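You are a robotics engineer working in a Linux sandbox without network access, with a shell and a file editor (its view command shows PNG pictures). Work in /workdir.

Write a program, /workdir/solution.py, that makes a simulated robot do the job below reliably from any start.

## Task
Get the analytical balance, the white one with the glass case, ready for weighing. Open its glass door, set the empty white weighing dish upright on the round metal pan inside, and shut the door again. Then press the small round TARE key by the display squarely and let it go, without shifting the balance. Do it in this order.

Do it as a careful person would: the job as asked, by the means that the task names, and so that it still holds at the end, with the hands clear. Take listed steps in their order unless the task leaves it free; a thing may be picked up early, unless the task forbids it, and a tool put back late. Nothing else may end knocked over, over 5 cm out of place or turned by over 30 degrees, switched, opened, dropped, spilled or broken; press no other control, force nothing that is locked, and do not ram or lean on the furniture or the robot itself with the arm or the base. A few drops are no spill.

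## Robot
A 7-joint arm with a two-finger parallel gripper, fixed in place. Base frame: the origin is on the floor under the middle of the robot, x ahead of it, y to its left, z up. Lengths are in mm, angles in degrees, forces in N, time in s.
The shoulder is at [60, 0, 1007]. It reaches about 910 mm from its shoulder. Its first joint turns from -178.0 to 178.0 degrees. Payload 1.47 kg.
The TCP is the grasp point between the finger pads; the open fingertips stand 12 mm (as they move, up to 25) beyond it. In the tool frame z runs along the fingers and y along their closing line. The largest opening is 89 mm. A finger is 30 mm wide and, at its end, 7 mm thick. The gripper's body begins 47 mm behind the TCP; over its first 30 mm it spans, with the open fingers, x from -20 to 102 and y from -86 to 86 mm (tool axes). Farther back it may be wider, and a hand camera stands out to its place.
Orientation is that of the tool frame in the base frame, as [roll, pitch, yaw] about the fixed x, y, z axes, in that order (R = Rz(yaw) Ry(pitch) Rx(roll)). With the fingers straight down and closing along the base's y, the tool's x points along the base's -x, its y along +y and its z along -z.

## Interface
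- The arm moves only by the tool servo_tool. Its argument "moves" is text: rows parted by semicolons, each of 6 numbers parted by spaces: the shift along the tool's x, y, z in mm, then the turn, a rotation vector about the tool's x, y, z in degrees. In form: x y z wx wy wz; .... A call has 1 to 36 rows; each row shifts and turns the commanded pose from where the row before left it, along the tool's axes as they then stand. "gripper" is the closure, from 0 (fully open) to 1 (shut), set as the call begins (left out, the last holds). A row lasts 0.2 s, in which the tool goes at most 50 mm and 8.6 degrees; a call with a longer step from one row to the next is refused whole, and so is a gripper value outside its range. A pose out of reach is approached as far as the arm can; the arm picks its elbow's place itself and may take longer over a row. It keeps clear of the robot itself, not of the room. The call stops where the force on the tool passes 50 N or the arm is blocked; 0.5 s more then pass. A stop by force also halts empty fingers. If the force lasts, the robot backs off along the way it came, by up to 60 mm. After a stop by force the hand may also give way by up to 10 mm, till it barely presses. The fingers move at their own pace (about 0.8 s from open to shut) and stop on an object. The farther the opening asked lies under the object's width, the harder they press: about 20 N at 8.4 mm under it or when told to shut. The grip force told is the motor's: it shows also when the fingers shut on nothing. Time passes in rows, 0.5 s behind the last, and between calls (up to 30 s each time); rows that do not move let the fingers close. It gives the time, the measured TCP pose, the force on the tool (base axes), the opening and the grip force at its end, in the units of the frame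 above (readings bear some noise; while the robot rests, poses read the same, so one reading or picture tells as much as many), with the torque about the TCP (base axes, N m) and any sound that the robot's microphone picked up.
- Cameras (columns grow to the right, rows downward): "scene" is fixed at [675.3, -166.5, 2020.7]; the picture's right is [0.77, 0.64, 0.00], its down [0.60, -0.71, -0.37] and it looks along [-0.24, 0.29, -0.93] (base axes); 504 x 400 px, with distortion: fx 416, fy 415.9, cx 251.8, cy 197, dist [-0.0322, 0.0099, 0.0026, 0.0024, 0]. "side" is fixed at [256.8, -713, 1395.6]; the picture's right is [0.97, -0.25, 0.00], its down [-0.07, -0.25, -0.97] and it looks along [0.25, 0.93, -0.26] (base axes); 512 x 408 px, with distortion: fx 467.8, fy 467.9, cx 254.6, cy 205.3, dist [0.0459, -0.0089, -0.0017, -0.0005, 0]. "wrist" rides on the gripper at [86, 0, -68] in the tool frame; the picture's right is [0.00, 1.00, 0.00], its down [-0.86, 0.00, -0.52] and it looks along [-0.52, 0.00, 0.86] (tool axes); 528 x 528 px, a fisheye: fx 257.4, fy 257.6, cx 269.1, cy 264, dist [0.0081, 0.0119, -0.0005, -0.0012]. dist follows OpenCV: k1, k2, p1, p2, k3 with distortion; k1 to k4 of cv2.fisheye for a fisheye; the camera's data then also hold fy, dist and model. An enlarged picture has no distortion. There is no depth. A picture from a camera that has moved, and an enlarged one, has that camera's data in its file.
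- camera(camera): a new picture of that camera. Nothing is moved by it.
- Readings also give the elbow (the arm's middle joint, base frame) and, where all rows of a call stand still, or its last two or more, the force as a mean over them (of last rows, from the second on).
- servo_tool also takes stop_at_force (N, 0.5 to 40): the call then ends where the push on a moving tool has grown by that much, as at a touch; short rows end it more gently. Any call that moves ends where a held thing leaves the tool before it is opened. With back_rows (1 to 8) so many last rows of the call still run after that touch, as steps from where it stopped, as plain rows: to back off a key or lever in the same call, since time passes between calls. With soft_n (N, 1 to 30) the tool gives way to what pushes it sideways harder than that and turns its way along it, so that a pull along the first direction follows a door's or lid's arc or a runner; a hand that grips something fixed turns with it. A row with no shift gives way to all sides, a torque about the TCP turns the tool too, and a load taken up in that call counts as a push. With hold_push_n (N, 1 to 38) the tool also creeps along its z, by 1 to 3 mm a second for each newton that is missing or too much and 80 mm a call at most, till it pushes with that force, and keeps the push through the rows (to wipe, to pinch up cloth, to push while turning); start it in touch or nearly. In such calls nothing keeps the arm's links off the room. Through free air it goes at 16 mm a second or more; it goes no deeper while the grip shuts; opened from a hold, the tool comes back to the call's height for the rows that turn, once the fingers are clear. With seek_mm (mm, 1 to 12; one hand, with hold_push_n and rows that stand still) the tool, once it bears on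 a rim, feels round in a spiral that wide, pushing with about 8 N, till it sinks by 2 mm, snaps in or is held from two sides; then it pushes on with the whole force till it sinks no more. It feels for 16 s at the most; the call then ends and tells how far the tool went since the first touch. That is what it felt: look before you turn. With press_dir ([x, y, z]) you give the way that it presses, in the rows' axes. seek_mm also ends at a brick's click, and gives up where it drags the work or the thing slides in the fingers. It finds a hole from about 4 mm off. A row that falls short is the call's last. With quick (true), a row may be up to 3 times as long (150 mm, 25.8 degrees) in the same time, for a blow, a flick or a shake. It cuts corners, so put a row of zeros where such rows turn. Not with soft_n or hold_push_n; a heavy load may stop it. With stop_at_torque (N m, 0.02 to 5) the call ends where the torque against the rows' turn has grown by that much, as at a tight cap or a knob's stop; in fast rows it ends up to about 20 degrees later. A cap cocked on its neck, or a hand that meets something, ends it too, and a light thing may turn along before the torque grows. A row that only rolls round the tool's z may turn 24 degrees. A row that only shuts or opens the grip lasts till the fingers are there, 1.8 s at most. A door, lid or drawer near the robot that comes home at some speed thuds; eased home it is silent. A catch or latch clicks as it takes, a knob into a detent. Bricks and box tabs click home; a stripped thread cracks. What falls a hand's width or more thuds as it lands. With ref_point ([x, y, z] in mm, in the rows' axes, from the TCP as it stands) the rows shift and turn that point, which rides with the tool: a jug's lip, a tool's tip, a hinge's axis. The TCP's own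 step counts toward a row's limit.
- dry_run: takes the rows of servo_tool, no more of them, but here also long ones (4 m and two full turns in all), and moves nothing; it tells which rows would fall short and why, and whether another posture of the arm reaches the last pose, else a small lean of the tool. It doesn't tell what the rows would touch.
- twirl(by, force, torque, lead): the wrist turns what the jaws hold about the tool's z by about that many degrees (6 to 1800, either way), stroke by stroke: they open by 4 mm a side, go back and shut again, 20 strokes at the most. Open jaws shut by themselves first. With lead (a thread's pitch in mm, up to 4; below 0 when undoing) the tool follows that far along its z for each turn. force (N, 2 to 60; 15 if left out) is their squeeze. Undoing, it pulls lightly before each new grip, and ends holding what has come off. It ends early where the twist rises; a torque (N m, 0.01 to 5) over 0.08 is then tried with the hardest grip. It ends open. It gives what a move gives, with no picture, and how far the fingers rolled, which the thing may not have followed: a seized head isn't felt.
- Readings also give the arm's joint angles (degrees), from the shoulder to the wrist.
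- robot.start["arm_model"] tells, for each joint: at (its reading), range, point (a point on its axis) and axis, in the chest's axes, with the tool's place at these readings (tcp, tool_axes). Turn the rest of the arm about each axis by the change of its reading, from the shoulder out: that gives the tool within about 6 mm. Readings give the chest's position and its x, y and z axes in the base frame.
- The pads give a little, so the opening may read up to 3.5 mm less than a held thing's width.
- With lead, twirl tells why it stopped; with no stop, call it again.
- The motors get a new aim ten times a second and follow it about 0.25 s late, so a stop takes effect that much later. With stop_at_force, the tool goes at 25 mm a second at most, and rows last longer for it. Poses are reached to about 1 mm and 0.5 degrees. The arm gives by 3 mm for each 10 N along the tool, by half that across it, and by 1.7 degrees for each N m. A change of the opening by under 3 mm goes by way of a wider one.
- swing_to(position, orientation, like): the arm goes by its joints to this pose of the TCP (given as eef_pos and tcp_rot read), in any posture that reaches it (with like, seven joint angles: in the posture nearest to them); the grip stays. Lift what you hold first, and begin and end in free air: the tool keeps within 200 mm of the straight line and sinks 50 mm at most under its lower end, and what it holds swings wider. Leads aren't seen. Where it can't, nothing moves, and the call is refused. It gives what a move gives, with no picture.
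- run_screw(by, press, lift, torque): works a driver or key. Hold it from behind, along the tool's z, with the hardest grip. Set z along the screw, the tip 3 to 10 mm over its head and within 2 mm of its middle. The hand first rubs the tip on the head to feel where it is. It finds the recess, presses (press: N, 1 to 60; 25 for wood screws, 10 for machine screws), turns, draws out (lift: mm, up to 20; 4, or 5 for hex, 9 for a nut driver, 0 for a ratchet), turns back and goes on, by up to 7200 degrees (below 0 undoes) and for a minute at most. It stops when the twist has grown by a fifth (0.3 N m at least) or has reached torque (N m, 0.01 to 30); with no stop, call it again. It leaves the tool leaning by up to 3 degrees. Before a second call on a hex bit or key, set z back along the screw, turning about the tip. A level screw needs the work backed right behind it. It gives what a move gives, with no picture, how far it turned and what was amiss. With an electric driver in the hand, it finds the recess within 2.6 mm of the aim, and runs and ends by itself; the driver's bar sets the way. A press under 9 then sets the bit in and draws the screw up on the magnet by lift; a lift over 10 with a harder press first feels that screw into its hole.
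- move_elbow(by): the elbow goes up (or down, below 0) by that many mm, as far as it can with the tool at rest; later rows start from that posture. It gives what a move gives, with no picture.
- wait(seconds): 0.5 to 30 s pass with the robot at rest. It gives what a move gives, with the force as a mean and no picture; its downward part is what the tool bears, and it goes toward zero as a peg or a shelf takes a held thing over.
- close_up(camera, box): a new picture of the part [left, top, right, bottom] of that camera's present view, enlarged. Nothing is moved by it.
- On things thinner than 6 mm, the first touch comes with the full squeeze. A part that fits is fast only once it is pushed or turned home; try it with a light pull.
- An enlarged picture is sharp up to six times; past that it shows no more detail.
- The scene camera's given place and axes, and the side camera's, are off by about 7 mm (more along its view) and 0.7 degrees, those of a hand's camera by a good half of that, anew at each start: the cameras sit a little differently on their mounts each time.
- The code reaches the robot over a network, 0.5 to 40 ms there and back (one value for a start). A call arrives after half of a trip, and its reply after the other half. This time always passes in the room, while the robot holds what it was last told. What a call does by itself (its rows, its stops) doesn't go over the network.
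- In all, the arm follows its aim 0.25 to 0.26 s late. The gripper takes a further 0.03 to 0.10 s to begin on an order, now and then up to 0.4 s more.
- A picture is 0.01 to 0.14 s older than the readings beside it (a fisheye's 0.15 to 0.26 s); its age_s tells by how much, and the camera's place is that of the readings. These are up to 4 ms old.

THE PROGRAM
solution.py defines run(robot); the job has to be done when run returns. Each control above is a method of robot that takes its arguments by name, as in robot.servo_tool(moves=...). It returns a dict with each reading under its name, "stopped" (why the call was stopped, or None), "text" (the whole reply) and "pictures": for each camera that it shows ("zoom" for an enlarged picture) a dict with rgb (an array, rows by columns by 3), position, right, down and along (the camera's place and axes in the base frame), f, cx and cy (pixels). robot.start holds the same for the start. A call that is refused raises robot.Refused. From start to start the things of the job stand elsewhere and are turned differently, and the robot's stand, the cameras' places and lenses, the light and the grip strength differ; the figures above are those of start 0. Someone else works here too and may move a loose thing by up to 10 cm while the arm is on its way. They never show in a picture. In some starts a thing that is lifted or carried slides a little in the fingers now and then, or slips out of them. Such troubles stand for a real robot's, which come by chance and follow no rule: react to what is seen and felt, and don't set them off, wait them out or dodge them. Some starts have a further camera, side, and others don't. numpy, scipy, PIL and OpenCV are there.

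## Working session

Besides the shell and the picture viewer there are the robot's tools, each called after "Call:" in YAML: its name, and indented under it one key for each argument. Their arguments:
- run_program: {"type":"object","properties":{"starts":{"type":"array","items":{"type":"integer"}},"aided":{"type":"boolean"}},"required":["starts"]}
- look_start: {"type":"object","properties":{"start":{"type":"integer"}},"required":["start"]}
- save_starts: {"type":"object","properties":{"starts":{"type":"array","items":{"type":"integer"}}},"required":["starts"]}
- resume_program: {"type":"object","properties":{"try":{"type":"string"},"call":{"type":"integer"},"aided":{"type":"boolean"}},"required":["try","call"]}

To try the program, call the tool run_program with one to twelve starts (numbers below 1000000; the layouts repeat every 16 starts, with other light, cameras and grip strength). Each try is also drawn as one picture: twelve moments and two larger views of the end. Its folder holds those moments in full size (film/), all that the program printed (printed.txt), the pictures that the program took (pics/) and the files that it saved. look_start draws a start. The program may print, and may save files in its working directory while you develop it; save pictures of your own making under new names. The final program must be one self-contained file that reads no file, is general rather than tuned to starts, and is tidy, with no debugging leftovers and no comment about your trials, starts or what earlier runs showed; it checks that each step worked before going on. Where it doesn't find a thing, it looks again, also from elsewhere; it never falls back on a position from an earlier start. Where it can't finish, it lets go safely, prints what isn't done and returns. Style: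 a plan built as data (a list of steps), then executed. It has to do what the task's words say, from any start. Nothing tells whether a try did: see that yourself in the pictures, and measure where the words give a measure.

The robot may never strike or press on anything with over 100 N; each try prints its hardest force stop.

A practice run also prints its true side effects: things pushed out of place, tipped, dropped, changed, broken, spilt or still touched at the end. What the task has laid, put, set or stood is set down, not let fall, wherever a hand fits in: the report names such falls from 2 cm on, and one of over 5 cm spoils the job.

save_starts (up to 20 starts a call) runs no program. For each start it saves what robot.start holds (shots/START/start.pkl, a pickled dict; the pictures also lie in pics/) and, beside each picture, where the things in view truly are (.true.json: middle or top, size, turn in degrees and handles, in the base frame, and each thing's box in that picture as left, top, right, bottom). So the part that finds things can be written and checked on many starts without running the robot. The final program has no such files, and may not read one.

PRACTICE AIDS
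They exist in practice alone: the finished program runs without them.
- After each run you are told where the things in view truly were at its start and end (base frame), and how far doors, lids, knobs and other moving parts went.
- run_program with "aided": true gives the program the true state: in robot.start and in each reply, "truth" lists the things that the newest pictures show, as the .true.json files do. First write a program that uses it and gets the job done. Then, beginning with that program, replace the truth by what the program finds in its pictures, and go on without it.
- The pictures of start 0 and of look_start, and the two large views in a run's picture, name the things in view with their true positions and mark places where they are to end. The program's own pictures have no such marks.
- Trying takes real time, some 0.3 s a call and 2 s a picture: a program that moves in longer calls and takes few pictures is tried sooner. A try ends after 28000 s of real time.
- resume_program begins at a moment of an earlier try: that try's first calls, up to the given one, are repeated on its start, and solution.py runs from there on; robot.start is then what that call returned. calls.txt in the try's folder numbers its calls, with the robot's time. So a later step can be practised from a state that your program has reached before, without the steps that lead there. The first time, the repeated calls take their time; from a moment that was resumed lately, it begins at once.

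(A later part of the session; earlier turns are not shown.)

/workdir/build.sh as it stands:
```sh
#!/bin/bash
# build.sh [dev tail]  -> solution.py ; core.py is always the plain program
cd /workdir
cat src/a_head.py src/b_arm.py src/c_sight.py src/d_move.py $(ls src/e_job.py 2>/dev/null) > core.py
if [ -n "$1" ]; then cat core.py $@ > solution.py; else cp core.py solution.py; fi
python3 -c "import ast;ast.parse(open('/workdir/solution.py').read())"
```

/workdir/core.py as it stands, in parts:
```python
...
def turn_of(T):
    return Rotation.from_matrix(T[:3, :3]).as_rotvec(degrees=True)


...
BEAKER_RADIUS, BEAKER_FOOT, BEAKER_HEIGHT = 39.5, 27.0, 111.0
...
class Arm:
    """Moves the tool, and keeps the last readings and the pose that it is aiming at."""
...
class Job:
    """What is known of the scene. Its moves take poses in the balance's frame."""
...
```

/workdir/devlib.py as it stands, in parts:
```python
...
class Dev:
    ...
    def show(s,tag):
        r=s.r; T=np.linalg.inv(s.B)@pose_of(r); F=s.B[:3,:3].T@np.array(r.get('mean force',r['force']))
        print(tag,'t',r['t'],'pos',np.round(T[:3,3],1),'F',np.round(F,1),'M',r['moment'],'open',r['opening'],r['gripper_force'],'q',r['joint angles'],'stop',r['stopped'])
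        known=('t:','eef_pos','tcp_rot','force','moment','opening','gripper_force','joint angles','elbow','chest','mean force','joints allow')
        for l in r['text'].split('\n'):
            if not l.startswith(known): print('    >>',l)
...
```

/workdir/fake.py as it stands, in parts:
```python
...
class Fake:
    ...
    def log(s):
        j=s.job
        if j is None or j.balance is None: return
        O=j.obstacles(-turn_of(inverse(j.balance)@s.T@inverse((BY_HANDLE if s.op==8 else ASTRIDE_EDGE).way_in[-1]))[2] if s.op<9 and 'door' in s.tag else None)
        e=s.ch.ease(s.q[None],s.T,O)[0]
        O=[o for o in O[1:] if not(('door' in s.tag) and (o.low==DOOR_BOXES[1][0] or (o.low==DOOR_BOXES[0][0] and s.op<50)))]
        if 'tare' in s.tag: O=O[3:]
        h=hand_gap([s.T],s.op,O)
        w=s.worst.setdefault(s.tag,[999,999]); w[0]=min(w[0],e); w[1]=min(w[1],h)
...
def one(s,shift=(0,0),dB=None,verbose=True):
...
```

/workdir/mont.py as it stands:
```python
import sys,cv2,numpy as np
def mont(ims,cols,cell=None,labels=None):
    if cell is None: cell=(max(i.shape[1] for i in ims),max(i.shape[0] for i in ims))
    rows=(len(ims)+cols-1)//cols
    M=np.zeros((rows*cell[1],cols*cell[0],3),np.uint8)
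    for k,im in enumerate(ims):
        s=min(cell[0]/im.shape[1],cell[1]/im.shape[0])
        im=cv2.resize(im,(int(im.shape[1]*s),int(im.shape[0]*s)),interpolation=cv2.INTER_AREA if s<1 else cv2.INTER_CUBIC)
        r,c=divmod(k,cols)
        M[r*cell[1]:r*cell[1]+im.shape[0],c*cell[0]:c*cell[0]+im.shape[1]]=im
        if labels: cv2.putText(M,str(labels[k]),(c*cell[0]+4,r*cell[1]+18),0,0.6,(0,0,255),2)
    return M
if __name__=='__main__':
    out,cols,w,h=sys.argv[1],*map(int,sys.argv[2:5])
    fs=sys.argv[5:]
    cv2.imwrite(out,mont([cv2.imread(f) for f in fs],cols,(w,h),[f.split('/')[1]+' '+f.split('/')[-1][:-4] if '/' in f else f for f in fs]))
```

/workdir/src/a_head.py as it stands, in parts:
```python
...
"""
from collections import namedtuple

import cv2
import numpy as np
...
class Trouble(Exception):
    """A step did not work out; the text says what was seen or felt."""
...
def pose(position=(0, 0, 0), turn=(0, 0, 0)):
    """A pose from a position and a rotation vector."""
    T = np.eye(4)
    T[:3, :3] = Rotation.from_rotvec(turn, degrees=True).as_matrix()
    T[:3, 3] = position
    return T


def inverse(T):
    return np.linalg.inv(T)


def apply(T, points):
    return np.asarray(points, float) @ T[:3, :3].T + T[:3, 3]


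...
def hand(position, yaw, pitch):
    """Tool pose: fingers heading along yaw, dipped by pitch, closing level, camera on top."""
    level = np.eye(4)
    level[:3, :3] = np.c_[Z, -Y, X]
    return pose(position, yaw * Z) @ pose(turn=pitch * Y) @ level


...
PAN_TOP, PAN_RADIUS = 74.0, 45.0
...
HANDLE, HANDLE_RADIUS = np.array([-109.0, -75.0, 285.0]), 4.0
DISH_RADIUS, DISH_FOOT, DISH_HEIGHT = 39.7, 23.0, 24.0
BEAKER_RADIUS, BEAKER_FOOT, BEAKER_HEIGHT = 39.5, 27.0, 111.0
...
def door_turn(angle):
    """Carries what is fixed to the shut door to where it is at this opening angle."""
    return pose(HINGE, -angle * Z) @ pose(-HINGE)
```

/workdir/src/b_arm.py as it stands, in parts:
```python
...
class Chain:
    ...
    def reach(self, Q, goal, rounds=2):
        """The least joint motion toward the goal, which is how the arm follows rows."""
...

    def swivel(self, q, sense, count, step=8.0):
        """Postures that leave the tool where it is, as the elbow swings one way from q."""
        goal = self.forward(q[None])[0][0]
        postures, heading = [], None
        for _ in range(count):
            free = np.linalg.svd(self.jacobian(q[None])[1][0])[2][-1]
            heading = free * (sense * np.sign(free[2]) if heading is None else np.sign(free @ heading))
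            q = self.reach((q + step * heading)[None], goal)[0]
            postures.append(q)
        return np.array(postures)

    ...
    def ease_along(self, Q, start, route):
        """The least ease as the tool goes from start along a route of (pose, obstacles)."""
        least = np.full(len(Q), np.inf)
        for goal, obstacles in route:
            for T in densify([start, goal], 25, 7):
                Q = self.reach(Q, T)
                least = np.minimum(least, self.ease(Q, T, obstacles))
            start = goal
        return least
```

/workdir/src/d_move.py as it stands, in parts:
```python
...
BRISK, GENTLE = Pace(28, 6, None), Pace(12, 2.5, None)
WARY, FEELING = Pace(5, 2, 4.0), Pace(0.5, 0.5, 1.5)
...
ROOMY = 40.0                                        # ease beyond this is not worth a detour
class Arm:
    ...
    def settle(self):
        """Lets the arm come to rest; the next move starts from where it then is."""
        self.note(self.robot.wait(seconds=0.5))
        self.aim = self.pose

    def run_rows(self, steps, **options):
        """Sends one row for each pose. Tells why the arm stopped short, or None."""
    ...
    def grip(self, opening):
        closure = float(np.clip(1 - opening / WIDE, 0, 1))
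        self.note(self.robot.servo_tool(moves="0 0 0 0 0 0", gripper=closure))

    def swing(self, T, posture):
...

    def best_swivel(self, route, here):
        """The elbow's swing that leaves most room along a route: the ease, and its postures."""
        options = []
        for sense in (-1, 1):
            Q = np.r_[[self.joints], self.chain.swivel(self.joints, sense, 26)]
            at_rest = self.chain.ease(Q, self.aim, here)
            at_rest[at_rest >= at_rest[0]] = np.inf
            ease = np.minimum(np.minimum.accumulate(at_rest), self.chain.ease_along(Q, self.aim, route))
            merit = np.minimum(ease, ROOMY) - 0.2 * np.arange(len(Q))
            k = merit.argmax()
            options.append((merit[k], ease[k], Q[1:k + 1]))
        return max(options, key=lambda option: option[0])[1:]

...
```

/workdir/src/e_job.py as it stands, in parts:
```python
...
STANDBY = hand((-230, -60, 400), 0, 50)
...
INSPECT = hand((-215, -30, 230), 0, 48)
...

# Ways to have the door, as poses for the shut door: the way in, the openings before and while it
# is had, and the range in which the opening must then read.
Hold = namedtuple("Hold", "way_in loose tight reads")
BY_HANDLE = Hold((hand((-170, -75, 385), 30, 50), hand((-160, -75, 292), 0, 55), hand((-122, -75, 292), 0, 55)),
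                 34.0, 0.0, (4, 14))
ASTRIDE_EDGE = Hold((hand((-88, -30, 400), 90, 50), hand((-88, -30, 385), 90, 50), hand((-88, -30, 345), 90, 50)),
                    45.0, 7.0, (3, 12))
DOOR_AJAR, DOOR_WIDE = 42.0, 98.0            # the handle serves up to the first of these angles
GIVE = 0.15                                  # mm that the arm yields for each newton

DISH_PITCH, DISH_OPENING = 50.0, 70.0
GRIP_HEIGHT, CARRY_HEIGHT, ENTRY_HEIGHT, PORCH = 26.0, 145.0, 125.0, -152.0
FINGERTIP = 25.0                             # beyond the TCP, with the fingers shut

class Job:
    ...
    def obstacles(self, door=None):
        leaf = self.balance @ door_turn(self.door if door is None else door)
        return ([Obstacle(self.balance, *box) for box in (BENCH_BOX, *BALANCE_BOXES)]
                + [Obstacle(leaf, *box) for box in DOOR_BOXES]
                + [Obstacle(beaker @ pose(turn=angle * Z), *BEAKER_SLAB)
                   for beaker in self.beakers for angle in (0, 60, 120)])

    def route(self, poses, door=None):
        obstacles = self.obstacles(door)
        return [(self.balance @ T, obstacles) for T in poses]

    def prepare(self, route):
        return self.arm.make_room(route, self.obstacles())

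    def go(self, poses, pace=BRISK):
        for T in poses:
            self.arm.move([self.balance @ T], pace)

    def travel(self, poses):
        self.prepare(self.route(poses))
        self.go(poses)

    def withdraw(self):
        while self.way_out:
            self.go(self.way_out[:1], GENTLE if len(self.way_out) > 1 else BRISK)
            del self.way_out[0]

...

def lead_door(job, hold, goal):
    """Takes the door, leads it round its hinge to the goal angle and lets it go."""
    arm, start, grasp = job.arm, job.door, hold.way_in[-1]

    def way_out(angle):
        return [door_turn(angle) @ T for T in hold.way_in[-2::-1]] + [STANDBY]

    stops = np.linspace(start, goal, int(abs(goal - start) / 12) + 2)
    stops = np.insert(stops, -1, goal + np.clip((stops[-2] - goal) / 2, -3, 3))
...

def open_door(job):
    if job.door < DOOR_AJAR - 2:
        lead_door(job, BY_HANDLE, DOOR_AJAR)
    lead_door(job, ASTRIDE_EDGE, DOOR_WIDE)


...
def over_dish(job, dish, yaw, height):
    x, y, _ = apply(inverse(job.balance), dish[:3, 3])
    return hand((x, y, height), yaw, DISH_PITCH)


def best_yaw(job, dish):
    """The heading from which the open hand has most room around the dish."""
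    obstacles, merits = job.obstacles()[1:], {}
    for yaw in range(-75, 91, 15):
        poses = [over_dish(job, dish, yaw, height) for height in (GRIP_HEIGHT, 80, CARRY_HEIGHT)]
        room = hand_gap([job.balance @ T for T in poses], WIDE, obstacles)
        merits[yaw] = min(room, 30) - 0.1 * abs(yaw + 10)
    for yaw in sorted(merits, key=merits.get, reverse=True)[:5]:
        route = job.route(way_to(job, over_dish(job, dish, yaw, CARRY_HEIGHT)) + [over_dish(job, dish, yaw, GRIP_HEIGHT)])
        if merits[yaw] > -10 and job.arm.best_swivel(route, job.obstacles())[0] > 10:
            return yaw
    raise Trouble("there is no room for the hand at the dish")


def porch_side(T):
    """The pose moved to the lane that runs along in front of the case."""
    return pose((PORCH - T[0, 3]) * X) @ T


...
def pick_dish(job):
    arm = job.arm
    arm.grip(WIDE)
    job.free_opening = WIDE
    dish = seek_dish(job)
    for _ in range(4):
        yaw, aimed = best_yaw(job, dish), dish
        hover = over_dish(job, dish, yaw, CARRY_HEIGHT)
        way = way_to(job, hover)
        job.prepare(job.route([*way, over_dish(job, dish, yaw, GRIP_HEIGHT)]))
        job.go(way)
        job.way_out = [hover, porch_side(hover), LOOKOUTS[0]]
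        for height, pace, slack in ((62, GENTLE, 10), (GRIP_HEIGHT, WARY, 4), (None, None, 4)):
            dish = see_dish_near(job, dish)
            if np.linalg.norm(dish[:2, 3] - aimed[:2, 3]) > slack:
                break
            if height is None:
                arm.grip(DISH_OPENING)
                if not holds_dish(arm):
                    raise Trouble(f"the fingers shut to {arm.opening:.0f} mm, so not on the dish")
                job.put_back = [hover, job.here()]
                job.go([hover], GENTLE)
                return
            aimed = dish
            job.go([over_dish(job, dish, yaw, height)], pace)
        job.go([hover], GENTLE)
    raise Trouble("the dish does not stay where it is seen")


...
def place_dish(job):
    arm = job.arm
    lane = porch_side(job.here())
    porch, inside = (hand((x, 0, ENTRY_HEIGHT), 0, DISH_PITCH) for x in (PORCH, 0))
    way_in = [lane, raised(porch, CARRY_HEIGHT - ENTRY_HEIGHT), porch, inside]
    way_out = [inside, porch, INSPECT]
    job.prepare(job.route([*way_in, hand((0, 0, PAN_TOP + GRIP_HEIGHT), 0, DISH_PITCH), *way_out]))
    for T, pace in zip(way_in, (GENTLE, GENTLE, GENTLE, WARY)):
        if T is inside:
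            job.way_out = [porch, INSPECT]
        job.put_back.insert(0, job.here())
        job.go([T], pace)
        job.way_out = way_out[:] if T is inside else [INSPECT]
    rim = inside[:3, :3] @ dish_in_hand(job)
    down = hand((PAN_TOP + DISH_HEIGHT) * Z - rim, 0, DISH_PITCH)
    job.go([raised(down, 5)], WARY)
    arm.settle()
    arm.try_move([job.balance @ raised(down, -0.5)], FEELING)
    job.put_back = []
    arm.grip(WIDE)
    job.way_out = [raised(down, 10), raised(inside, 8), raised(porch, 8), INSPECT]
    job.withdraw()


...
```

```bash
cd /workdir; python3 - <<'EOF'
s=open('src/e_job.py').read()
a=s.index('# Ways to have the door'); b=s.index('GIVE = 0.15')
s=s[:a]+'''DOOR_AJAR, DOOR_WIDE = 42.0, 98.5            # the handle serves up to the first of these angles
'''+s[b:]
a=s.index('def lead_door'); b=s.index('def open_door')
s=s[:a]+'''def to_handle(angle):
    """Poses that lead from above to a grip on the handle, with the door at this angle."""
    way = hand((-170, -75, 385), 0.8 * angle, 48), hand((-160, -75, 292), 0, 55), hand((-122, -75, 292), 0, 55)
    return [door_turn(angle) @ T for T in way]


def to_edge(angle):
    """Poses that bring the fingers down astride the door's top edge. The hand keeps its heading
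    there, so the arm need not follow the door round toward the robot's own mast."""
    spot = pose(apply(door_turn(angle), DOOR_EDGE), 20 * Z)
    return [spot @ hand((-5.7, 0, height), 0, 45) for height in (46, 13)]


# A way to have the door: its poses, the opening on the way, the one while it is led, and the
# range in which the opening must then read.
Hold = namedtuple("Hold", "poses loose tight reads")
HANDLE_HOLD, EDGE_HOLD = Hold(to_handle, 34, 0, (4, 14)), Hold(to_edge, 50, 23, (19, 28))


def lead_door(job, hold, goal):
    """Takes the door, leads it round its hinge to the goal angle and lets it go."""
    arm, start, relief = job.arm, job.door, np.zeros(3)

    def having(angle):
        return job.balance @ pose(door_turn(angle)[:3, :3] @ relief) @ hold.poses(angle)[-1]

    def way_out(angle):
        return [*hold.poses(angle)[-2::-1], STANDBY]

    stops = np.linspace(start, goal, int(abs(goal - start) / 12) + 2)
    stops = np.insert(stops, -1, goal + np.clip((stops[-2] - goal) / 2, -3, 3))
    *way_in, grasp = hold.poses(start)
    job.travel([STANDBY])
    job.prepare(job.route(way_in) + [(having(angle), job.obstacles(angle)) for angle in stops]
                + job.route(way_out(goal), goal))
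    arm.grip(hold.loose)
    job.go(way_in)
    job.way_out, job.free_opening = way_out(start), hold.loose
    arm.settle()
    job.go([grasp], WARY)
    arm.settle()
    unloaded = arm.force
    arm.grip(hold.tight)
    for here, there in zip(stops, stops[1:]):
        if not hold.reads[0] < arm.opening < hold.reads[1]:
            raise Trouble(f"the fingers are {arm.opening:.0f} mm apart, so they do not have the door")
        load = (job.balance @ door_turn(here))[:3, :3].T @ (arm.force - unloaded)
        if np.linalg.norm(load) > 15:
            raise Trouble(f"the door resists with {np.linalg.norm(load):.0f} N")
        relief += GIVE * load * (0, 1, 1) * (abs(load) > 2)
        angles = np.linspace(here, there, 8)
        why = arm.run_rows([having(angle) for angle in angles[1:]])
        job.door = min(angles, key=lambda angle: np.linalg.norm(having(angle) - arm.aim))
        job.way_out = way_out(job.door)
        if why:
            raise Trouble(f"the door's swing was cut short: {why}")
    arm.grip(hold.loose)
    job.withdraw()


'''+s[b:]
s=s.replace("BY_HANDLE","HANDLE_HOLD").replace("ASTRIDE_EDGE","EDGE_HOLD")
s=s.replace('''    def prepare(self, route):
        return self.arm.make_room(route, self.obstacles())
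''','''    def prepare(self, route, later=()):
        return self.arm.make_room(self.obstacles(), route, later)
''').replace('''    def travel(self, poses):
        self.prepare(self.route(poses))
        self.go(poses)
''','''    def travel(self, poses):
        if not np.allclose(self.here(), poses[-1], atol=0.01):
            self.prepare(self.route(poses))
            self.go(poses)
''')
s=s.replace("job.arm.best_swivel(route, job.obstacles())[0] > 10","job.arm.best_swivel(job.obstacles(), route)[0] > 10")
s=s.replace("        job.prepare(job.route([*way, over_dish(job, dish, yaw, GRIP_HEIGHT)]))","        job.prepare(job.route([*way, over_dish(job, dish, yaw, GRIP_HEIGHT), hover]),\n                    job.route([porch_side(hover), *INTO_CASE]))")
a=s.index('    lane = porch_side(job.here())'); b=s.index('    rim = inside[:3, :3]')
s=s[:a]+'''    before, porch, inside, _ = INTO_CASE
    lane = [porch_side(job.here()), before]
    job.prepare(job.route(lane), job.route(INTO_CASE))
    for T, pace in zip([*lane, porch, inside], (GENTLE, GENTLE, GENTLE, WARY)):
        if T is porch:
            job.prepare(job.route([*INTO_CASE[1:], inside, porch, INSPECT]))
        job.put_back.insert(0, job.here())
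        job.way_out = [job.here(), INSPECT]
        job.go([T], pace)
    job.way_out.insert(0, inside)
'''+s[b:]
s=s.replace("FINGERTIP = 25.0","INTO_CASE = [hand((x, 0, z), 0, DISH_PITCH) for x, z in\n             ((PORCH, CARRY_HEIGHT), (PORCH, ENTRY_HEIGHT), (0, ENTRY_HEIGHT), (0, PAN_TOP + GRIP_HEIGHT))]\nFINGERTIP = 25.0")
open('src/e_job.py','w').write(s)

s=open('src/a_head.py').read()
s=s.replace("DISH_RADIUS, DISH_FOOT,","DOOR_EDGE = np.array([-88.0, -34.0, 346.0])  # a point on the shut door's top edge\nDISH_RADIUS, DISH_FOOT,",1)
open('src/a_head.py','w').write(s)

s=open('src/b_arm.py').read()
s=s.replace('"""The least ease as the tool goes from start along a route of (pose, obstacles)."""','"""The least ease along a route of (pose, obstacles), and the postures at its end."""').replace("            start = goal\n        return least\n","            start = goal\n        return least, Q\n")
open('src/b_arm.py','w').write(s)

s=open('src/d_move.py').read()
i=s.index('    def best_swivel')
s=s[:i]+'''    def best_swivel(self, obstacles, route, later=()):
        """The elbow's swing that leaves most room along a route, and then along a later one.

        Gives the ease along the first route and the postures that the swing goes through.
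        """
        arcs = [np.r_[[self.joints], self.chain.swivel(self.joints, sense, 16)] for sense in (-1, 1)]
        Q = np.concatenate(arcs)
        at_rest = self.chain.ease(Q, self.aim, obstacles).reshape(2, -1)
        at_rest[at_rest >= at_rest[0, 0]] = np.inf
        ease, Q = self.chain.ease_along(Q, self.aim, route)
        ease = np.minimum(ease.reshape(2, -1), np.minimum.accumulate(at_rest, 1))
        ahead = np.minimum(ease, self.chain.ease_along(Q, route[-1][0], later)[0].reshape(2, -1))
        merit = np.minimum(ease, ROOMY) + np.clip(ahead, -20, ROOMY) - 0.8 * np.arange(len(arcs[0]))
        side, k = np.unravel_index(merit.argmax(), merit.shape)
        return ease[side, k], arcs[side][1:k + 1]

    def make_room(self, obstacles, route, later=()):
        """Swings the elbow, with the tool at rest, to where it best keeps clear along a route."""
        with suppress(self.robot.Refused):
            for posture in self.best_swivel(obstacles, route, later)[1]:
                self.swing(self.aim, posture)
        (ease,), _ = self.chain.ease_along(self.joints[None], self.aim, route)
        if ease < 0:
            raise Trouble("no posture of the arm keeps clear on the way")
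        return ease


'''
open('src/d_move.py','w').write(s)
s=open('src/b_arm.py').read(); s=s.replace("count, step=8.0)","count, step=15.0)").replace("q = self.reach((q + step * heading)[None], goal)[0]","q = self.reach((q + step * heading)[None], goal, 3)[0]"); open('src/b_arm.py','w').write(s)
s=open('src/a_head.py').read(); s=s.replace("from collections import namedtuple\n","from collections import namedtuple\nfrom contextlib import suppress\n"); open('src/a_head.py','w').write(s)

s=open('fake.py').read()
a=s.index("        O=j.obstacles("); b=s.index("        e=s.ch.ease")
s=s[:a]+'''        L=inverse(j.balance)@s.T; ang=None
        if 'door' in s.tag and s.op<24:
            ang=min(np.arange(0,100,1.),key=lambda a:np.linalg.norm(apply(door_turn(a),[-122,-75,292] if s.op==8 else [-88,-34,359])-L[:3,3])) if len(j.way_out) else None
        O=j.obstacles(ang)
'''+s[b:]
s=s.replace("s.op<50","s.op<51")
open('fake.py','w').write(s)
EOF
cat shots/5/pics/000_side.true.json | head -c 1500; echo
./build.sh; (python3 fake.py 0 8 > my/f0.txt 2>&1 & python3 fake.py 8 16 > my/f1.txt 2>&1; wait); cat my/f0.txt my/f1.txt
```

```text
{"time_s": 0.0, "things": [{"name": "analytical balance door", "centre": [532.0, -202.0, 1118.0], "handles": [[511.0, -275.0, 1185.0]], "moves": "turns", "axis": [0.0, 0.0, -1.0], "pivot": [531.0, -104.0, 0.0], "now": 0.0, "shut_open": [0.0, 100.0], "box": [267, 151, 320, 256]}, {"name": "weighing dish", "centre": [450.0, -570.0, 912.0], "size": [80.0, 76.0, 24.0], "yaw": -29.0, "tilt": 0, "foot_top_z": [900.0, 924.0], "box": [363, 317, 403, 340]}, {"name": "analytical balance pan", "top": [620.0, -200.0, 974.0], "size": [84.0, 84.0], "yaw": 0.0}, {"name": "analytical balance tare key", "centre": [440.0, -250.0, 956.0], "handles": [[439.0, -250.0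, 958.0]], "moves": "slides", "axis": [0.3, 0.0, -0.96], "now": -0.0, "shut_open": [0.0, 2.0], "box": [273, 269, 282, 274]}]}
 0 (0, 0) survey 49/29 open 76/11 copen 143/116 pick 80/108 place 28/6 shut 51/11 cshut 134/112 press_tare 64/10 stand_back 77/83 calls 129 swings 7 21s
 1 (0, 0) survey 66/29 open 83/11 copen 127/116 pick 73/107 place 28/6 shut 83/11 cshut 135/112 press_tare 79/10 stand_back 107/83 calls 124 swings 3 22s
 2 (0, 0) survey 44/29 open 36/11 copen 65/116 pick 65/72 place 28/6 shut 37/11 cshut 112/112 press_tare 79/10 stand_back 94/83 calls 149 swings 28 20s
 3 (0, 0) survey 52/29 open 69/11 copen 126/116 pick 75/28 place 28/6 shut 71/11 cshut 133/112 press_tare 55/10 stand_back 69/83 calls 126 swings 5 24s
 4 (0, 0) survey 41/29 open 42/11 copen 74/116 pick 54/51 place 28/6 shut 83/11 cshut 102/112 press_tare 79/10 stand_back 97/83 calls 145 swings 24 18s
 5 (0, 0) survey 52/29 open 49/11 copen 79/116 pick 60/108 place 28/6 shut 83/11 cshut 99/112 press_tare 79/10 stand_back 100/83 calls 145 swings 24 19s
 6 (0, 0) survey 43/29 open 69/11 copen 153/116 pick 88/45 place 28/6 shut 76/11 cshut 135/112 press_tare 60/10 stand_back 74/83 calls 131 swings 10 14s
 7 (0, 0) survey 49/29 open 67/11 copen 149/116 pick 96/105 place 28/6 shut 73/11 cshut 156/112 press_tare 57/10 stand_back 71/83 calls 126 swings 5 17s
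 8 (0, 0) survey 44/29 open 70/11 copen 133/116 pick 90/31 place 28/6 shut 83/11 cshut 153/112 press_tare 69/10 stand_back 81/83 calls 133 swings 12 18s
 9 (0, 0) survey 44/29 open 81/11 copen 58/116 pick 58/79 place 28/6 shut 83/11 cshut 114/112 press_tare 77/10 stand_back 91/83 calls 136 swings 15 20s
10 (0, 0) survey 51/29 open 83/11 copen 75/116 pick 75/83 place 28/6 shut 83/11 cshut 107/112 press_tare 76/10 stand_back 89/83 calls 135 swings 14 21s
11 (0, 0) survey 40/29 open 36/11 copen 84/116 pick 58/43 place 25/6 shut 37/11 cshut 94/112 press_tare 79/10 stand_back 89/83 calls 138 swings 17 20s
12 (0, 0) survey 20/29 open 70/11 copen 79/116 pick 79/31 place 28/6 shut 43/11 cshut 108/112 press_tare 79/10 stand_back 97/83 calls 146 swings 25 18s
13 (0, 0) survey 42/29 open 70/11 copen 76/116 pick 76/68 place 28/6 shut 51/11 cshut 105/112 press_tare 79/10 stand_back 96/83 calls 150 swings 29 15s
14 (0, 0) survey 53/29 open 83/11 copen 45/116 pick 45/37 place 28/6 shut 83/11 cshut 82/112 press_tare 79/10 stand_back 103/83 calls 137 swings 16 16s
15 (0, 0) survey 78/29 open 83/11 copen 131/116 pick 96/33 place 28/6 shut 83/11 cshut 122/112 press_tare 79/10 stand_back 95/83 calls 124 swings 3 15s
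```

```bash
cd /workdir; cat > dev_log.py <<'EOF'


# ======== development logging (not part of the program)
import time as _time
np.set_printoptions(precision=1, suppress=True, linewidth=200)
_S = {'truth': {}, 'n': 0}
class _Spy:
    def __init__(s, robot):
        s.r = robot; s.start = robot.start; s.Refused = robot.Refused; s.keep(robot.start)
    def keep(s, reply):
        for t in reply.get('truth', []): _S['truth'][t['name']] = t
    def __getattr__(s, name):
        def call(**kw):
            _S['n'] += 1
            try: reply = getattr(s.r, name)(**kw)
            except s.Refused as e:
                print('   #%d REFUSED' % _S['n'], name, e, kw if name != 'servo_tool' else ''); raise
            s.keep(reply)
            if 'eef_pos' in reply:
                known = ('t:', 'eef_pos', 'tcp_rot', 'force', 'moment', 'opening', 'gripper_force', 'joint angles', 'elbow', 'chest', 'mean force', 'joints allow')
                extra = [l for l in reply['text'].split('\n') if l and not l.startswith(known)]
                job = _S.get('job'); F = np.array(reply.get('mean force', reply['force']))
                if extra or reply['stopped'] or np.linalg.norm(F) > 3.5 or _S.get('verbose'):
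                    B = job.balance if job and job.balance is not None else np.eye(4)
                    print('   #%d %s t%.0f at' % (_S['n'], name, reply['t']), apply(inverse(B), reply['eef_pos']), 'F', B[:3, :3].T @ F, 'open', reply['opening'], reply['stopped'] or '', extra)
            return reply
        return call
def _wrap(name, show):
    f = globals()[name]
    def g(*a, **k):
        out = f(*a, **k); show(out, *a); return out
    globals()[name] = g
def _true_balance():
    p = _S['truth'].get('analytical balance pan')
    return None if p is None else pose((p['top'][0], p['top'][1], 900), p['yaw'] * Z)
def _show_balance(out, views, *a):
    B = _true_balance()
    if len(a) > 3 or a[1][2] < 1:
        D = inverse(B if B is not None else a[0]) @ out[0]
        print('   #%d balance' % _S['n'], 'err' if B is not None else 'moved', np.round(D[:3, 3], 2), '%.2f' % turn_of(D)[2], np.round(out[1], 2).tolist(), views[0].mount[:3, 3] if len(a) > 3 else '')
def _show_dish(out, views, *a):
    t = _S['truth'].get('weighing dish'); B = _S['job'].balance
    err = '' if t is None else B[:3, :3].T @ (apply(out[0], 12 * Z) - t['centre'])
    print('   #%d dish' % _S['n'], apply(inverse(B), out[0][:3, 3]), 'tilt %.0f support %.2f' % (np.degrees(np.arccos(min(1, out[0][2, 2]))), out[1]), 'err', err, '' if t is None else t.get('tilt'))
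def _show_rings(out, views, frame, radius, *a):
    B = _S['job'].balance
    t = [apply(inverse(B), t['centre'])[:2] for k, t in _S['truth'].items() if 'beaker' in k]
    print('   #%d rings' % _S['n'], radius, [(apply(inverse(B), T[:3, 3])[:2].round().tolist(), round(float(s), 2)) for T, s in out], t if radius == BEAKER_RADIUS else '')
_wrap('fit_balance', _show_balance); _wrap('fit_dish', _show_dish); _wrap('spot_rings', _show_rings)
_wrap('spot_door', lambda out, *a: print('   #%d door %.1f support %.2f true' % (_S['n'], *out), _S['truth'].get('analytical balance door', {}).get('now')))
_wrap('best_yaw', lambda out, *a: print('   yaw', out))
_mr = Arm.make_room
def _make_room(self, *a):
    n = _S['n']; e = _mr(self, *a)
    if e < 35 or _S['n'] > n: print('   #%d ease %.0f after %d swings' % (_S['n'], e, _S['n'] - n), self.joints.round())
    return e
Arm.make_room = _make_room
_ji = Job.__init__
def _init(self, robot): _ji(self, robot); _S['job'] = self
Job.__init__ = _init
_run = run
def run(robot):
    t = _time.time(); _run(_Spy(robot)); print('real %.0f s' % (_time.time() - t))
EOF
./build.sh dev_log.py
```

```text
(no output)
```

Call:
run_program:
  starts: [5,2]
  aided: true

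```text
start 5: the program ran to its end; ended at 248 s after 164 calls; force stops 0; side effects: none; picture: runs/006_start5/film.png
truly, at the start (base frame, mm): analytical balance door middle [532.0, -202.0, 1118.0], turned to 0.0 degrees (shut 0.0, open 100.0); weighing dish middle [450.0, -570.0, 912.0], turned -29.0 degrees; analytical balance pan top [620.0, -200.0, 974.0], turned 0.0 degrees; analytical balance tare key middle [440.0, -250.0, 956.0], slid to -0.0 (shut 0.0, open 2.0)
truly, at the end (base frame, mm): analytical balance door middle [532.0, -202.0, 1118.0], turned to 0.0 degrees (shut 0.0, open 100.0); weighing dish middle [621.0, -198.0, 986.0], turned -14.0 degrees; analytical balance pan top [620.0, -200.0, 974.0], turned 0.0 degrees; analytical balance tare key middle [440.0, -250.0, 956.0], slid to -0.0 (shut 0.0, open 2.0); analytical balance middle [587.0, -200.0, 1092.0], turned 0.0 degrees; analytical balance weighing pan middle [620.0, -200.0, 970.0], slid to 0.0 (shut 0.0, open 1.0)
truly, parts that move: analytical balance door turns from 0 (shut) to 100 (open) degrees: 0 at the start, 0 to 97.2 on the way, 0 at the end; analytical balance tare key slides from 0 (shut) to 2 (open) mm: -0 at the start, -0 to -0 on the way, -0 at the end; analytical balance weighing pan slides from 0 (shut) to 1 (open) mm: -0 at the start, -0 to 0.1 on the way, 0 at the end; archive drawer slides from 0 (shut) to 380 (open) mm: 0 at the start, 0 to 0 on the way, 0 at the end; storage drawer slides from 0 (shut) to 380 (open) mm: 0 at the start, 0 to 0 on the way, 0 at the end
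en the glass door.
solution.py:463: RuntimeWarning: invalid value encountered in divide
  slant = np.nan_to_num((du + 1j * dv) ** 2 / (du ** 2 + dv ** 2 + 1.5 ** 2))
   #71 rings 39.5 [([-22.0, -18.0], 0.54), ([-82.0, -510.0], 0.42)] [array([ -81.5, -505.7])]
   #71 rings 39.7 [([-170.0, -370.0], 0.59), ([4.0, 22.0], 0.38), ([30.0, 38.0], 0.36)] 
   #71 dish [-170.4 -370.2   -0.5] tilt 1 support 0.83 err [ 0.6 -0.6 -0.2] 0
   #71 dish [ 4.9 20.1 -0. ] tilt 1 support 0.31 err [175.9 389.5   0.3] 0
   #71 dish [27.9 35.9  0.1] tilt 1 support 0.30 err [198.7 405.5   0.4] 0
   yaw -15
   #85 ease 97 after 14 swings [ 23. -47. -50. 115. -37.  58.   4.]
   #89 rings 39.7 [([-172.0, -370.0], 0.6), ([-188.0, -306.0], 0.44)] 
   #89 dish [-171.5 -369.9   -0.6] tilt 1 support 0.94 err [-0.5 -0.4 -0.3] 0
   #89 dish [-188.6 -306.6   -1.1] tilt 1 support 0.39 err [-17.6  62.9  -0.8] 0
   #92 rings 39.7 [([-172.0, -370.0], 0.57), ([-186.0, -494.0], 0.27)] 
   #92 dish [-171.7 -369.8   -0.6] tilt 0 support 0.96 err [-0.7 -0.3 -0.3] 0
   #92 dish [-186.2 -495.     0.5] tilt 1 support 0.21 err [ -15.1 -125.5    0.8] 0
   #95 rings 39.7 [([-172.0, -370.0], 0.36), ([-106.0, -500.0], 0.35)] 
   #95 dish [-171.7 -370.1   -0.6] tilt 0 support 0.93 err [-0.6 -0.5 -0.3] 0
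   #95 dish [-104.8 -499.4    0.6] tilt 1 support 0.31 err [  66.2 -129.9    0.8] 0
   #99 ease 34 after 0 swings [ 32. -52. -58. 142. -43.  36.   1.]
   #103 dish [ 2.3 -1.1 99.4] tilt 1 support 0.96 err [-0.9 -0.4 -0.3] 1
   #106 servo_tool t159 at [ 0.9  2.2 99.6] F [0.9 0.3 0.9] open 79.6 stopped in row 11: the force on the tool changed by as much as was asked; the commanded pose now lies on the row's line, as far along as the tool got ["stopped in row 11: the force on the tool changed by as much as was asked; the commanded pose now lies on the row's line, as far along as the tool got"]
   #114 rings 39.7 [([-0.0, 2.0], 0.78)] 
   #114 dish [-0.1  1.4 74.1] tilt 1 support 0.96 err [-1.4 -0.6  0.4] 0
Done: set the dish on the pan.
   #142 servo_tool t214 at [-121.1  -74.3  292. ] F [1.  2.  2.7] open 8.2  []
   #143 servo_tool t215 at [-121.5  -74.3  291.2] F [0.5 0.3 0.5] open 33.6  ['heard: click']
   #151 balance err [ 0.1 -0.7  0.2] 0.04 [0.79] 
   #151 door 0.4 support 0.57 true 0.0
Done: shut the glass door.
   #158 servo_tool t241 at [-192.4  -50.9   93.5] F [-0.5 -0.2  0.6] open 0.3  ['a touch in row 27; it went on from row 31', 'heard: click']
Done: press TARE.
Done: take the hand clear.
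real 400 s

start 2: the program ran to its end; ended at 254 s after 173 calls; force stops 0; side effects: none; picture: runs/006_start2/film.png
truly, at the start (base frame, mm): analytical balance door middle [152.0, 583.0, 1118.0], turned to 0.0 degrees (shut 0.0, open 100.0); weighing dish middle [417.0, 515.0, 912.0], turned 162.0 degrees; analytical balance pan top [150.0, 670.0, 974.0], turned 90.0 degrees; analytical balance tare key middle [200.0, 490.0, 956.0], slid to -0.0 (shut 0.0, open 2.0)
truly, at the end (base frame, mm): analytical balance door middle [152.0, 583.0, 1118.0], turned to 0.0 degrees (shut 0.0, open 100.0); weighing dish middle [149.0, 670.0, 986.0], turned 177.0 degrees; analytical balance pan top [150.0, 670.0, 974.0], turned 90.0 degrees; analytical balance tare key middle [200.0, 490.0, 956.0], slid to -0.0 (shut 0.0, open 2.0); analytical balance middle [150.0, 638.0, 1092.0], turned 90.0 degrees; analytical balance weighing pan middle [150.0, 670.0, 970.0], slid to 0.0 (shut 0.0, open 1.0)
truly, parts that move: analytical balance door turns from 0 (shut) to 100 (open) degrees: 0 at the start, 0 to 97.3 on the way, 0 at the end; analytical balance tare key slides from 0 (shut) to 2 (open) mm: -0 at the start, -0 to -0 on the way, -0 at the end; analytical balance weighing pan slides from 0 (shut) to 1 (open) mm: -0 at the start, -0 to -0 on the way, 0 at the end; archive drawer slides from 0 (shut) to 380 (open) mm: 0 at the start, 0 to 0 on the way, 0 at the end; storage drawer slides from 0 (shut) to 380 (open) mm: 0 at the start, 0 to 0 on the way, 0 at the end
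s 39.5 [([-24.0, -16.0], 0.54), ([-156.0, -248.0], 0.39)] [array([-153.2, -379.9])]
   #70 rings 39.7 [([-156.0, -268.0], 0.79), ([4.0, 22.0], 0.38), ([28.0, 40.0], 0.35)] 
   #70 dish [-155.2 -267.3   -0.5] tilt 1 support 0.95 err [-0.2 -0.1 -0.4] 0
   #70 dish [ 5.2 21.2  0. ] tilt 1 support 0.36 err [160.1 287.9   0.2] 0
   #70 dish [26.5 37.3  0.3] tilt 1 support 0.27 err [181.2 304.2   0.5] 0
Could not set the dish on the pan: there is no room for the hand at the dish.
   #78 rings 39.5 [([-24.0, -16.0], 0.71), ([-78.0, -798.0], 0.54)] [array([-153.2, -379.9])]
   #78 rings 39.7 [([-156.0, -266.0], 0.81), ([42.0, 34.0], 0.44), ([8.0, 12.0], 0.42)] 
   #78 dish [-155.6 -267.1    0.3] tilt 1 support 0.97 err [-0.5  0.1  0.4] 0
   #78 dish [40.7 33.6  0.4] tilt 1 support 0.40 err [195.8 300.5   0.5] 0
   #78 dish [10.7 14.5  0.8] tilt 1 support 0.34 err [165.6 281.5   0.9] 0
   yaw -15
   #83 ease 73 after 5 swings [ 58. -22.   1. 117.   6.  45.  -9.]
   #87 rings 39.7 [([-156.0, -267.0], 0.63), ([-166.0, -205.0], 0.4)] 
   #87 dish [-155.6 -267.1    0.3] tilt 1 support 0.96 err [-0.6  0.1  0.4] 0
   #87 dish [-166.3 -204.1   -1. ] tilt 1 support 0.50 err [-11.3  63.1  -0.9] 0
   #90 rings 39.7 [([-156.0, -267.0], 0.6), ([-154.0, -383.0], 0.35)] 
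   #90 dish [-155.6 -267.     0.2] tilt 1 support 0.92 err [-0.5  0.1  0.3] 0
   #90 dish [-153.7 -383.2    2.7] tilt 1 support 0.21 err [   1.4 -116.     2.9] 0
   #93 rings 39.7 [([-156.0, -267.0], 0.34), ([-158.0, -377.0], 0.28)] 
   #93 dish [-155.6 -267.2    0. ] tilt 1 support 1.00 err [-0.5 -0.   0.2] 0
   #93 dish [-158.7 -377.     2.2] tilt 1 support 0.17 err [  -3.6 -109.9    2.3] 0
   #105 ease 67 after 10 swings [-21.  26.  81. 113. -22.  25.  -8.]
   #108 ease 34 after 1 swings [-38.  28. 120. 134. -39.  24.  16.]
   #112 dish [ 1.3 -0.4 97.7] tilt 3 support 0.88 err [-0.5 -0.5 -0.2] 0
   #122 rings 39.7 [([-2.0, 0.0], 0.77)] 
   #122 dish [-1.3  0.3 74.2] tilt 1 support 0.94 err [-1.7 -0.6  0.3] 0
Done: set the dish on the pan.
   #139 ease 37 after 1 swings [-35.  43. 137.  98. -36.  73.   8.]
   #152 servo_tool t222 at [-121.1  -74.1  291.6] F [ 0.3 -0.1  0.1] open 33.5  ['heard: click']
   #160 balance err [-0.5 -0.4  0.2] -0.10 [0.83] 
   #160 door 0.2 support 0.62 true 0.0
Done: shut the glass door.
   #167 servo_tool t246 at [-192.4  -49.9   93.7] F [-0.6  0.1  0. ] open 0.0  ['a touch in row 22; it went on from row 30', 'heard: click']
Done: press TARE.
Done: take the hand clear.
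real 417 s
```

```bash
cd /workdir; head -20 runs/006_start5/printed.txt | cut -c1-220;  head -22 runs/006_start2/printed.txt | cut -c1-220; ls runs/006_start2/pics | grep png; python3 mont.py my/m.png 5 400 400 runs/006_start2/pics/*wrist.png
```

```text
Done: find the balance.
   #13 ease 59 after 5 swings [-104.  -30.   28.   98.   53.   95.  -67.]
   #25 balance err [-0.1 -0.   0.3] 0.19 [0.94, 0.95, 0.97, 0.93, 1.0] [-0.2  3.2 -5.7]
   #25 door 0.3 support 0.66 true 0.0
Done: measure where the balance stands.
   #28 ease 48 after 2 swings [-117.  -32.   33.   95.   58.  101.  -69.]
   #36 servo_tool t55 at [-152.4  -65.9  291.1] F [ 1.4  2.1 -5.6] open 7.9  []
   #38 servo_tool t59 at [-206.4  -31.8  291.2] F [2.9 3.4 0.2] open 7.9  []
   #39 servo_tool t61 at [-221.   -16.4  291. ] F [ 2.9  2.9 -1.3] open 7.9  []
   #45 ease 30 after 1 swings [-106.  -29.   29.   96.   53.   96.  -66.]
   #65 balance err [ 0.1 -0.1  0.2] 0.11 [0.94] 
   #65 door 96.7 support 0.57 true 97.2
Done: open the glass door.
solution.py:463: RuntimeWarning: invalid value encountered in divide
  slant = np.nan_to_num((du + 1j * dv) ** 2 / (du ** 2 + dv ** 2 + 1.5 ** 2))
   #71 rings 39.5 [([-22.0, -18.0], 0.54), ([-82.0, -510.0], 0.42)] [array([ -81.5, -505.7])]
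   #71 rings 39.7 [([-170.0, -370.0], 0.59), ([4.0, 22.0], 0.38), ([30.0, 38.0], 0.36)] 
   #71 dish [-170.4 -370.2   -0.5] tilt 1 support 0.83 err [ 0.6 -0.6 -0.2] 0
   #71 dish [ 4.9 20.1 -0. ] tilt 1 support 0.31 err [175.9 389.5   0.3] 0
   #71 dish [27.9 35.9  0.1] tilt 1 support 0.30 err [198.7 405.5   0.4] 0
Done: find the balance.
   #15 ease 41 after 7 swings [130. -34. -39. 100. -21.  67.  -1.]
   #27 balance err [-0.3  0.1  0.1] 0.07 [0.94, 0.95, 0.98, 0.94, 0.98] [1.  1.7 1.6]
   #27 door 0.0 support 0.50 true 0.0
Done: measure where the balance stands.
   #40 servo_tool t62 at [-227.    -9.5  292.1] F [-2.4 -1.7 -2.5] open 8.2  []
   #64 balance err [-0.4 -0.1  0.1] 0.10 [0.96] 
   #64 door 96.7 support 0.56 true 97.3
Done: open the glass door.
solution.py:463: RuntimeWarning: invalid value encountered in divide
  slant = np.nan_to_num((du + 1j * dv) ** 2 / (du ** 2 + dv ** 2 + 1.5 ** 2))
   #70 rings 39.5 [([-24.0, -16.0], 0.54), ([-156.0, -248.0], 0.39)] [array([-153.2, -379.9])]
   #70 rings 39.7 [([-156.0, -268.0], 0.79), ([4.0, 22.0], 0.38), ([28.0, 40.0], 0.35)] 
   #70 dish [-155.2 -267.3   -0.5] tilt 1 support 0.95 err [-0.2 -0.1 -0.4] 0
   #70 dish [ 5.2 21.2  0. ] tilt 1 support 0.36 err [160.1 287.9   0.2] 0
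   #70 dish [26.5 37.3  0.3] tilt 1 support 0.27 err [181.2 304.2   0.5] 0
Could not set the dish on the pan: there is no room for the hand at the dish.
   #78 rings 39.5 [([-24.0, -16.0], 0.71), ([-78.0, -798.0], 0.54)] [array([-153.2, -379.9])]
   #78 rings 39.7 [([-156.0, -266.0], 0.81), ([42.0, 34.0], 0.44), ([8.0, 12.0], 0.42)] 
   #78 dish [-155.6 -267.1    0.3] tilt 1 support 0.97 err [-0.5  0.1  0.4] 0
   #78 dish [40.7 33.6  0.4] tilt 1 support 0.40 err [195.8 300.5   0.5] 0
   #78 dish [10.7 14.5  0.8] tilt 1 support 0.34 err [165.6 281.5   0.9] 0
000_scene.png
000_side.png
000_wrist.png
010_wrist.png
022_wrist.png
026_wrist.png
029_wrist.png
033_wrist.png
077_wrist.png
080_wrist.png
084_wrist.png
087_wrist.png
093_wrist.png
096_wrist.png
107_wrist.png
110_wrist.png
114_wrist.png
136_wrist.png
148_wrist.png
188_wrist.png
191_wrist.png
205_wrist.png
```

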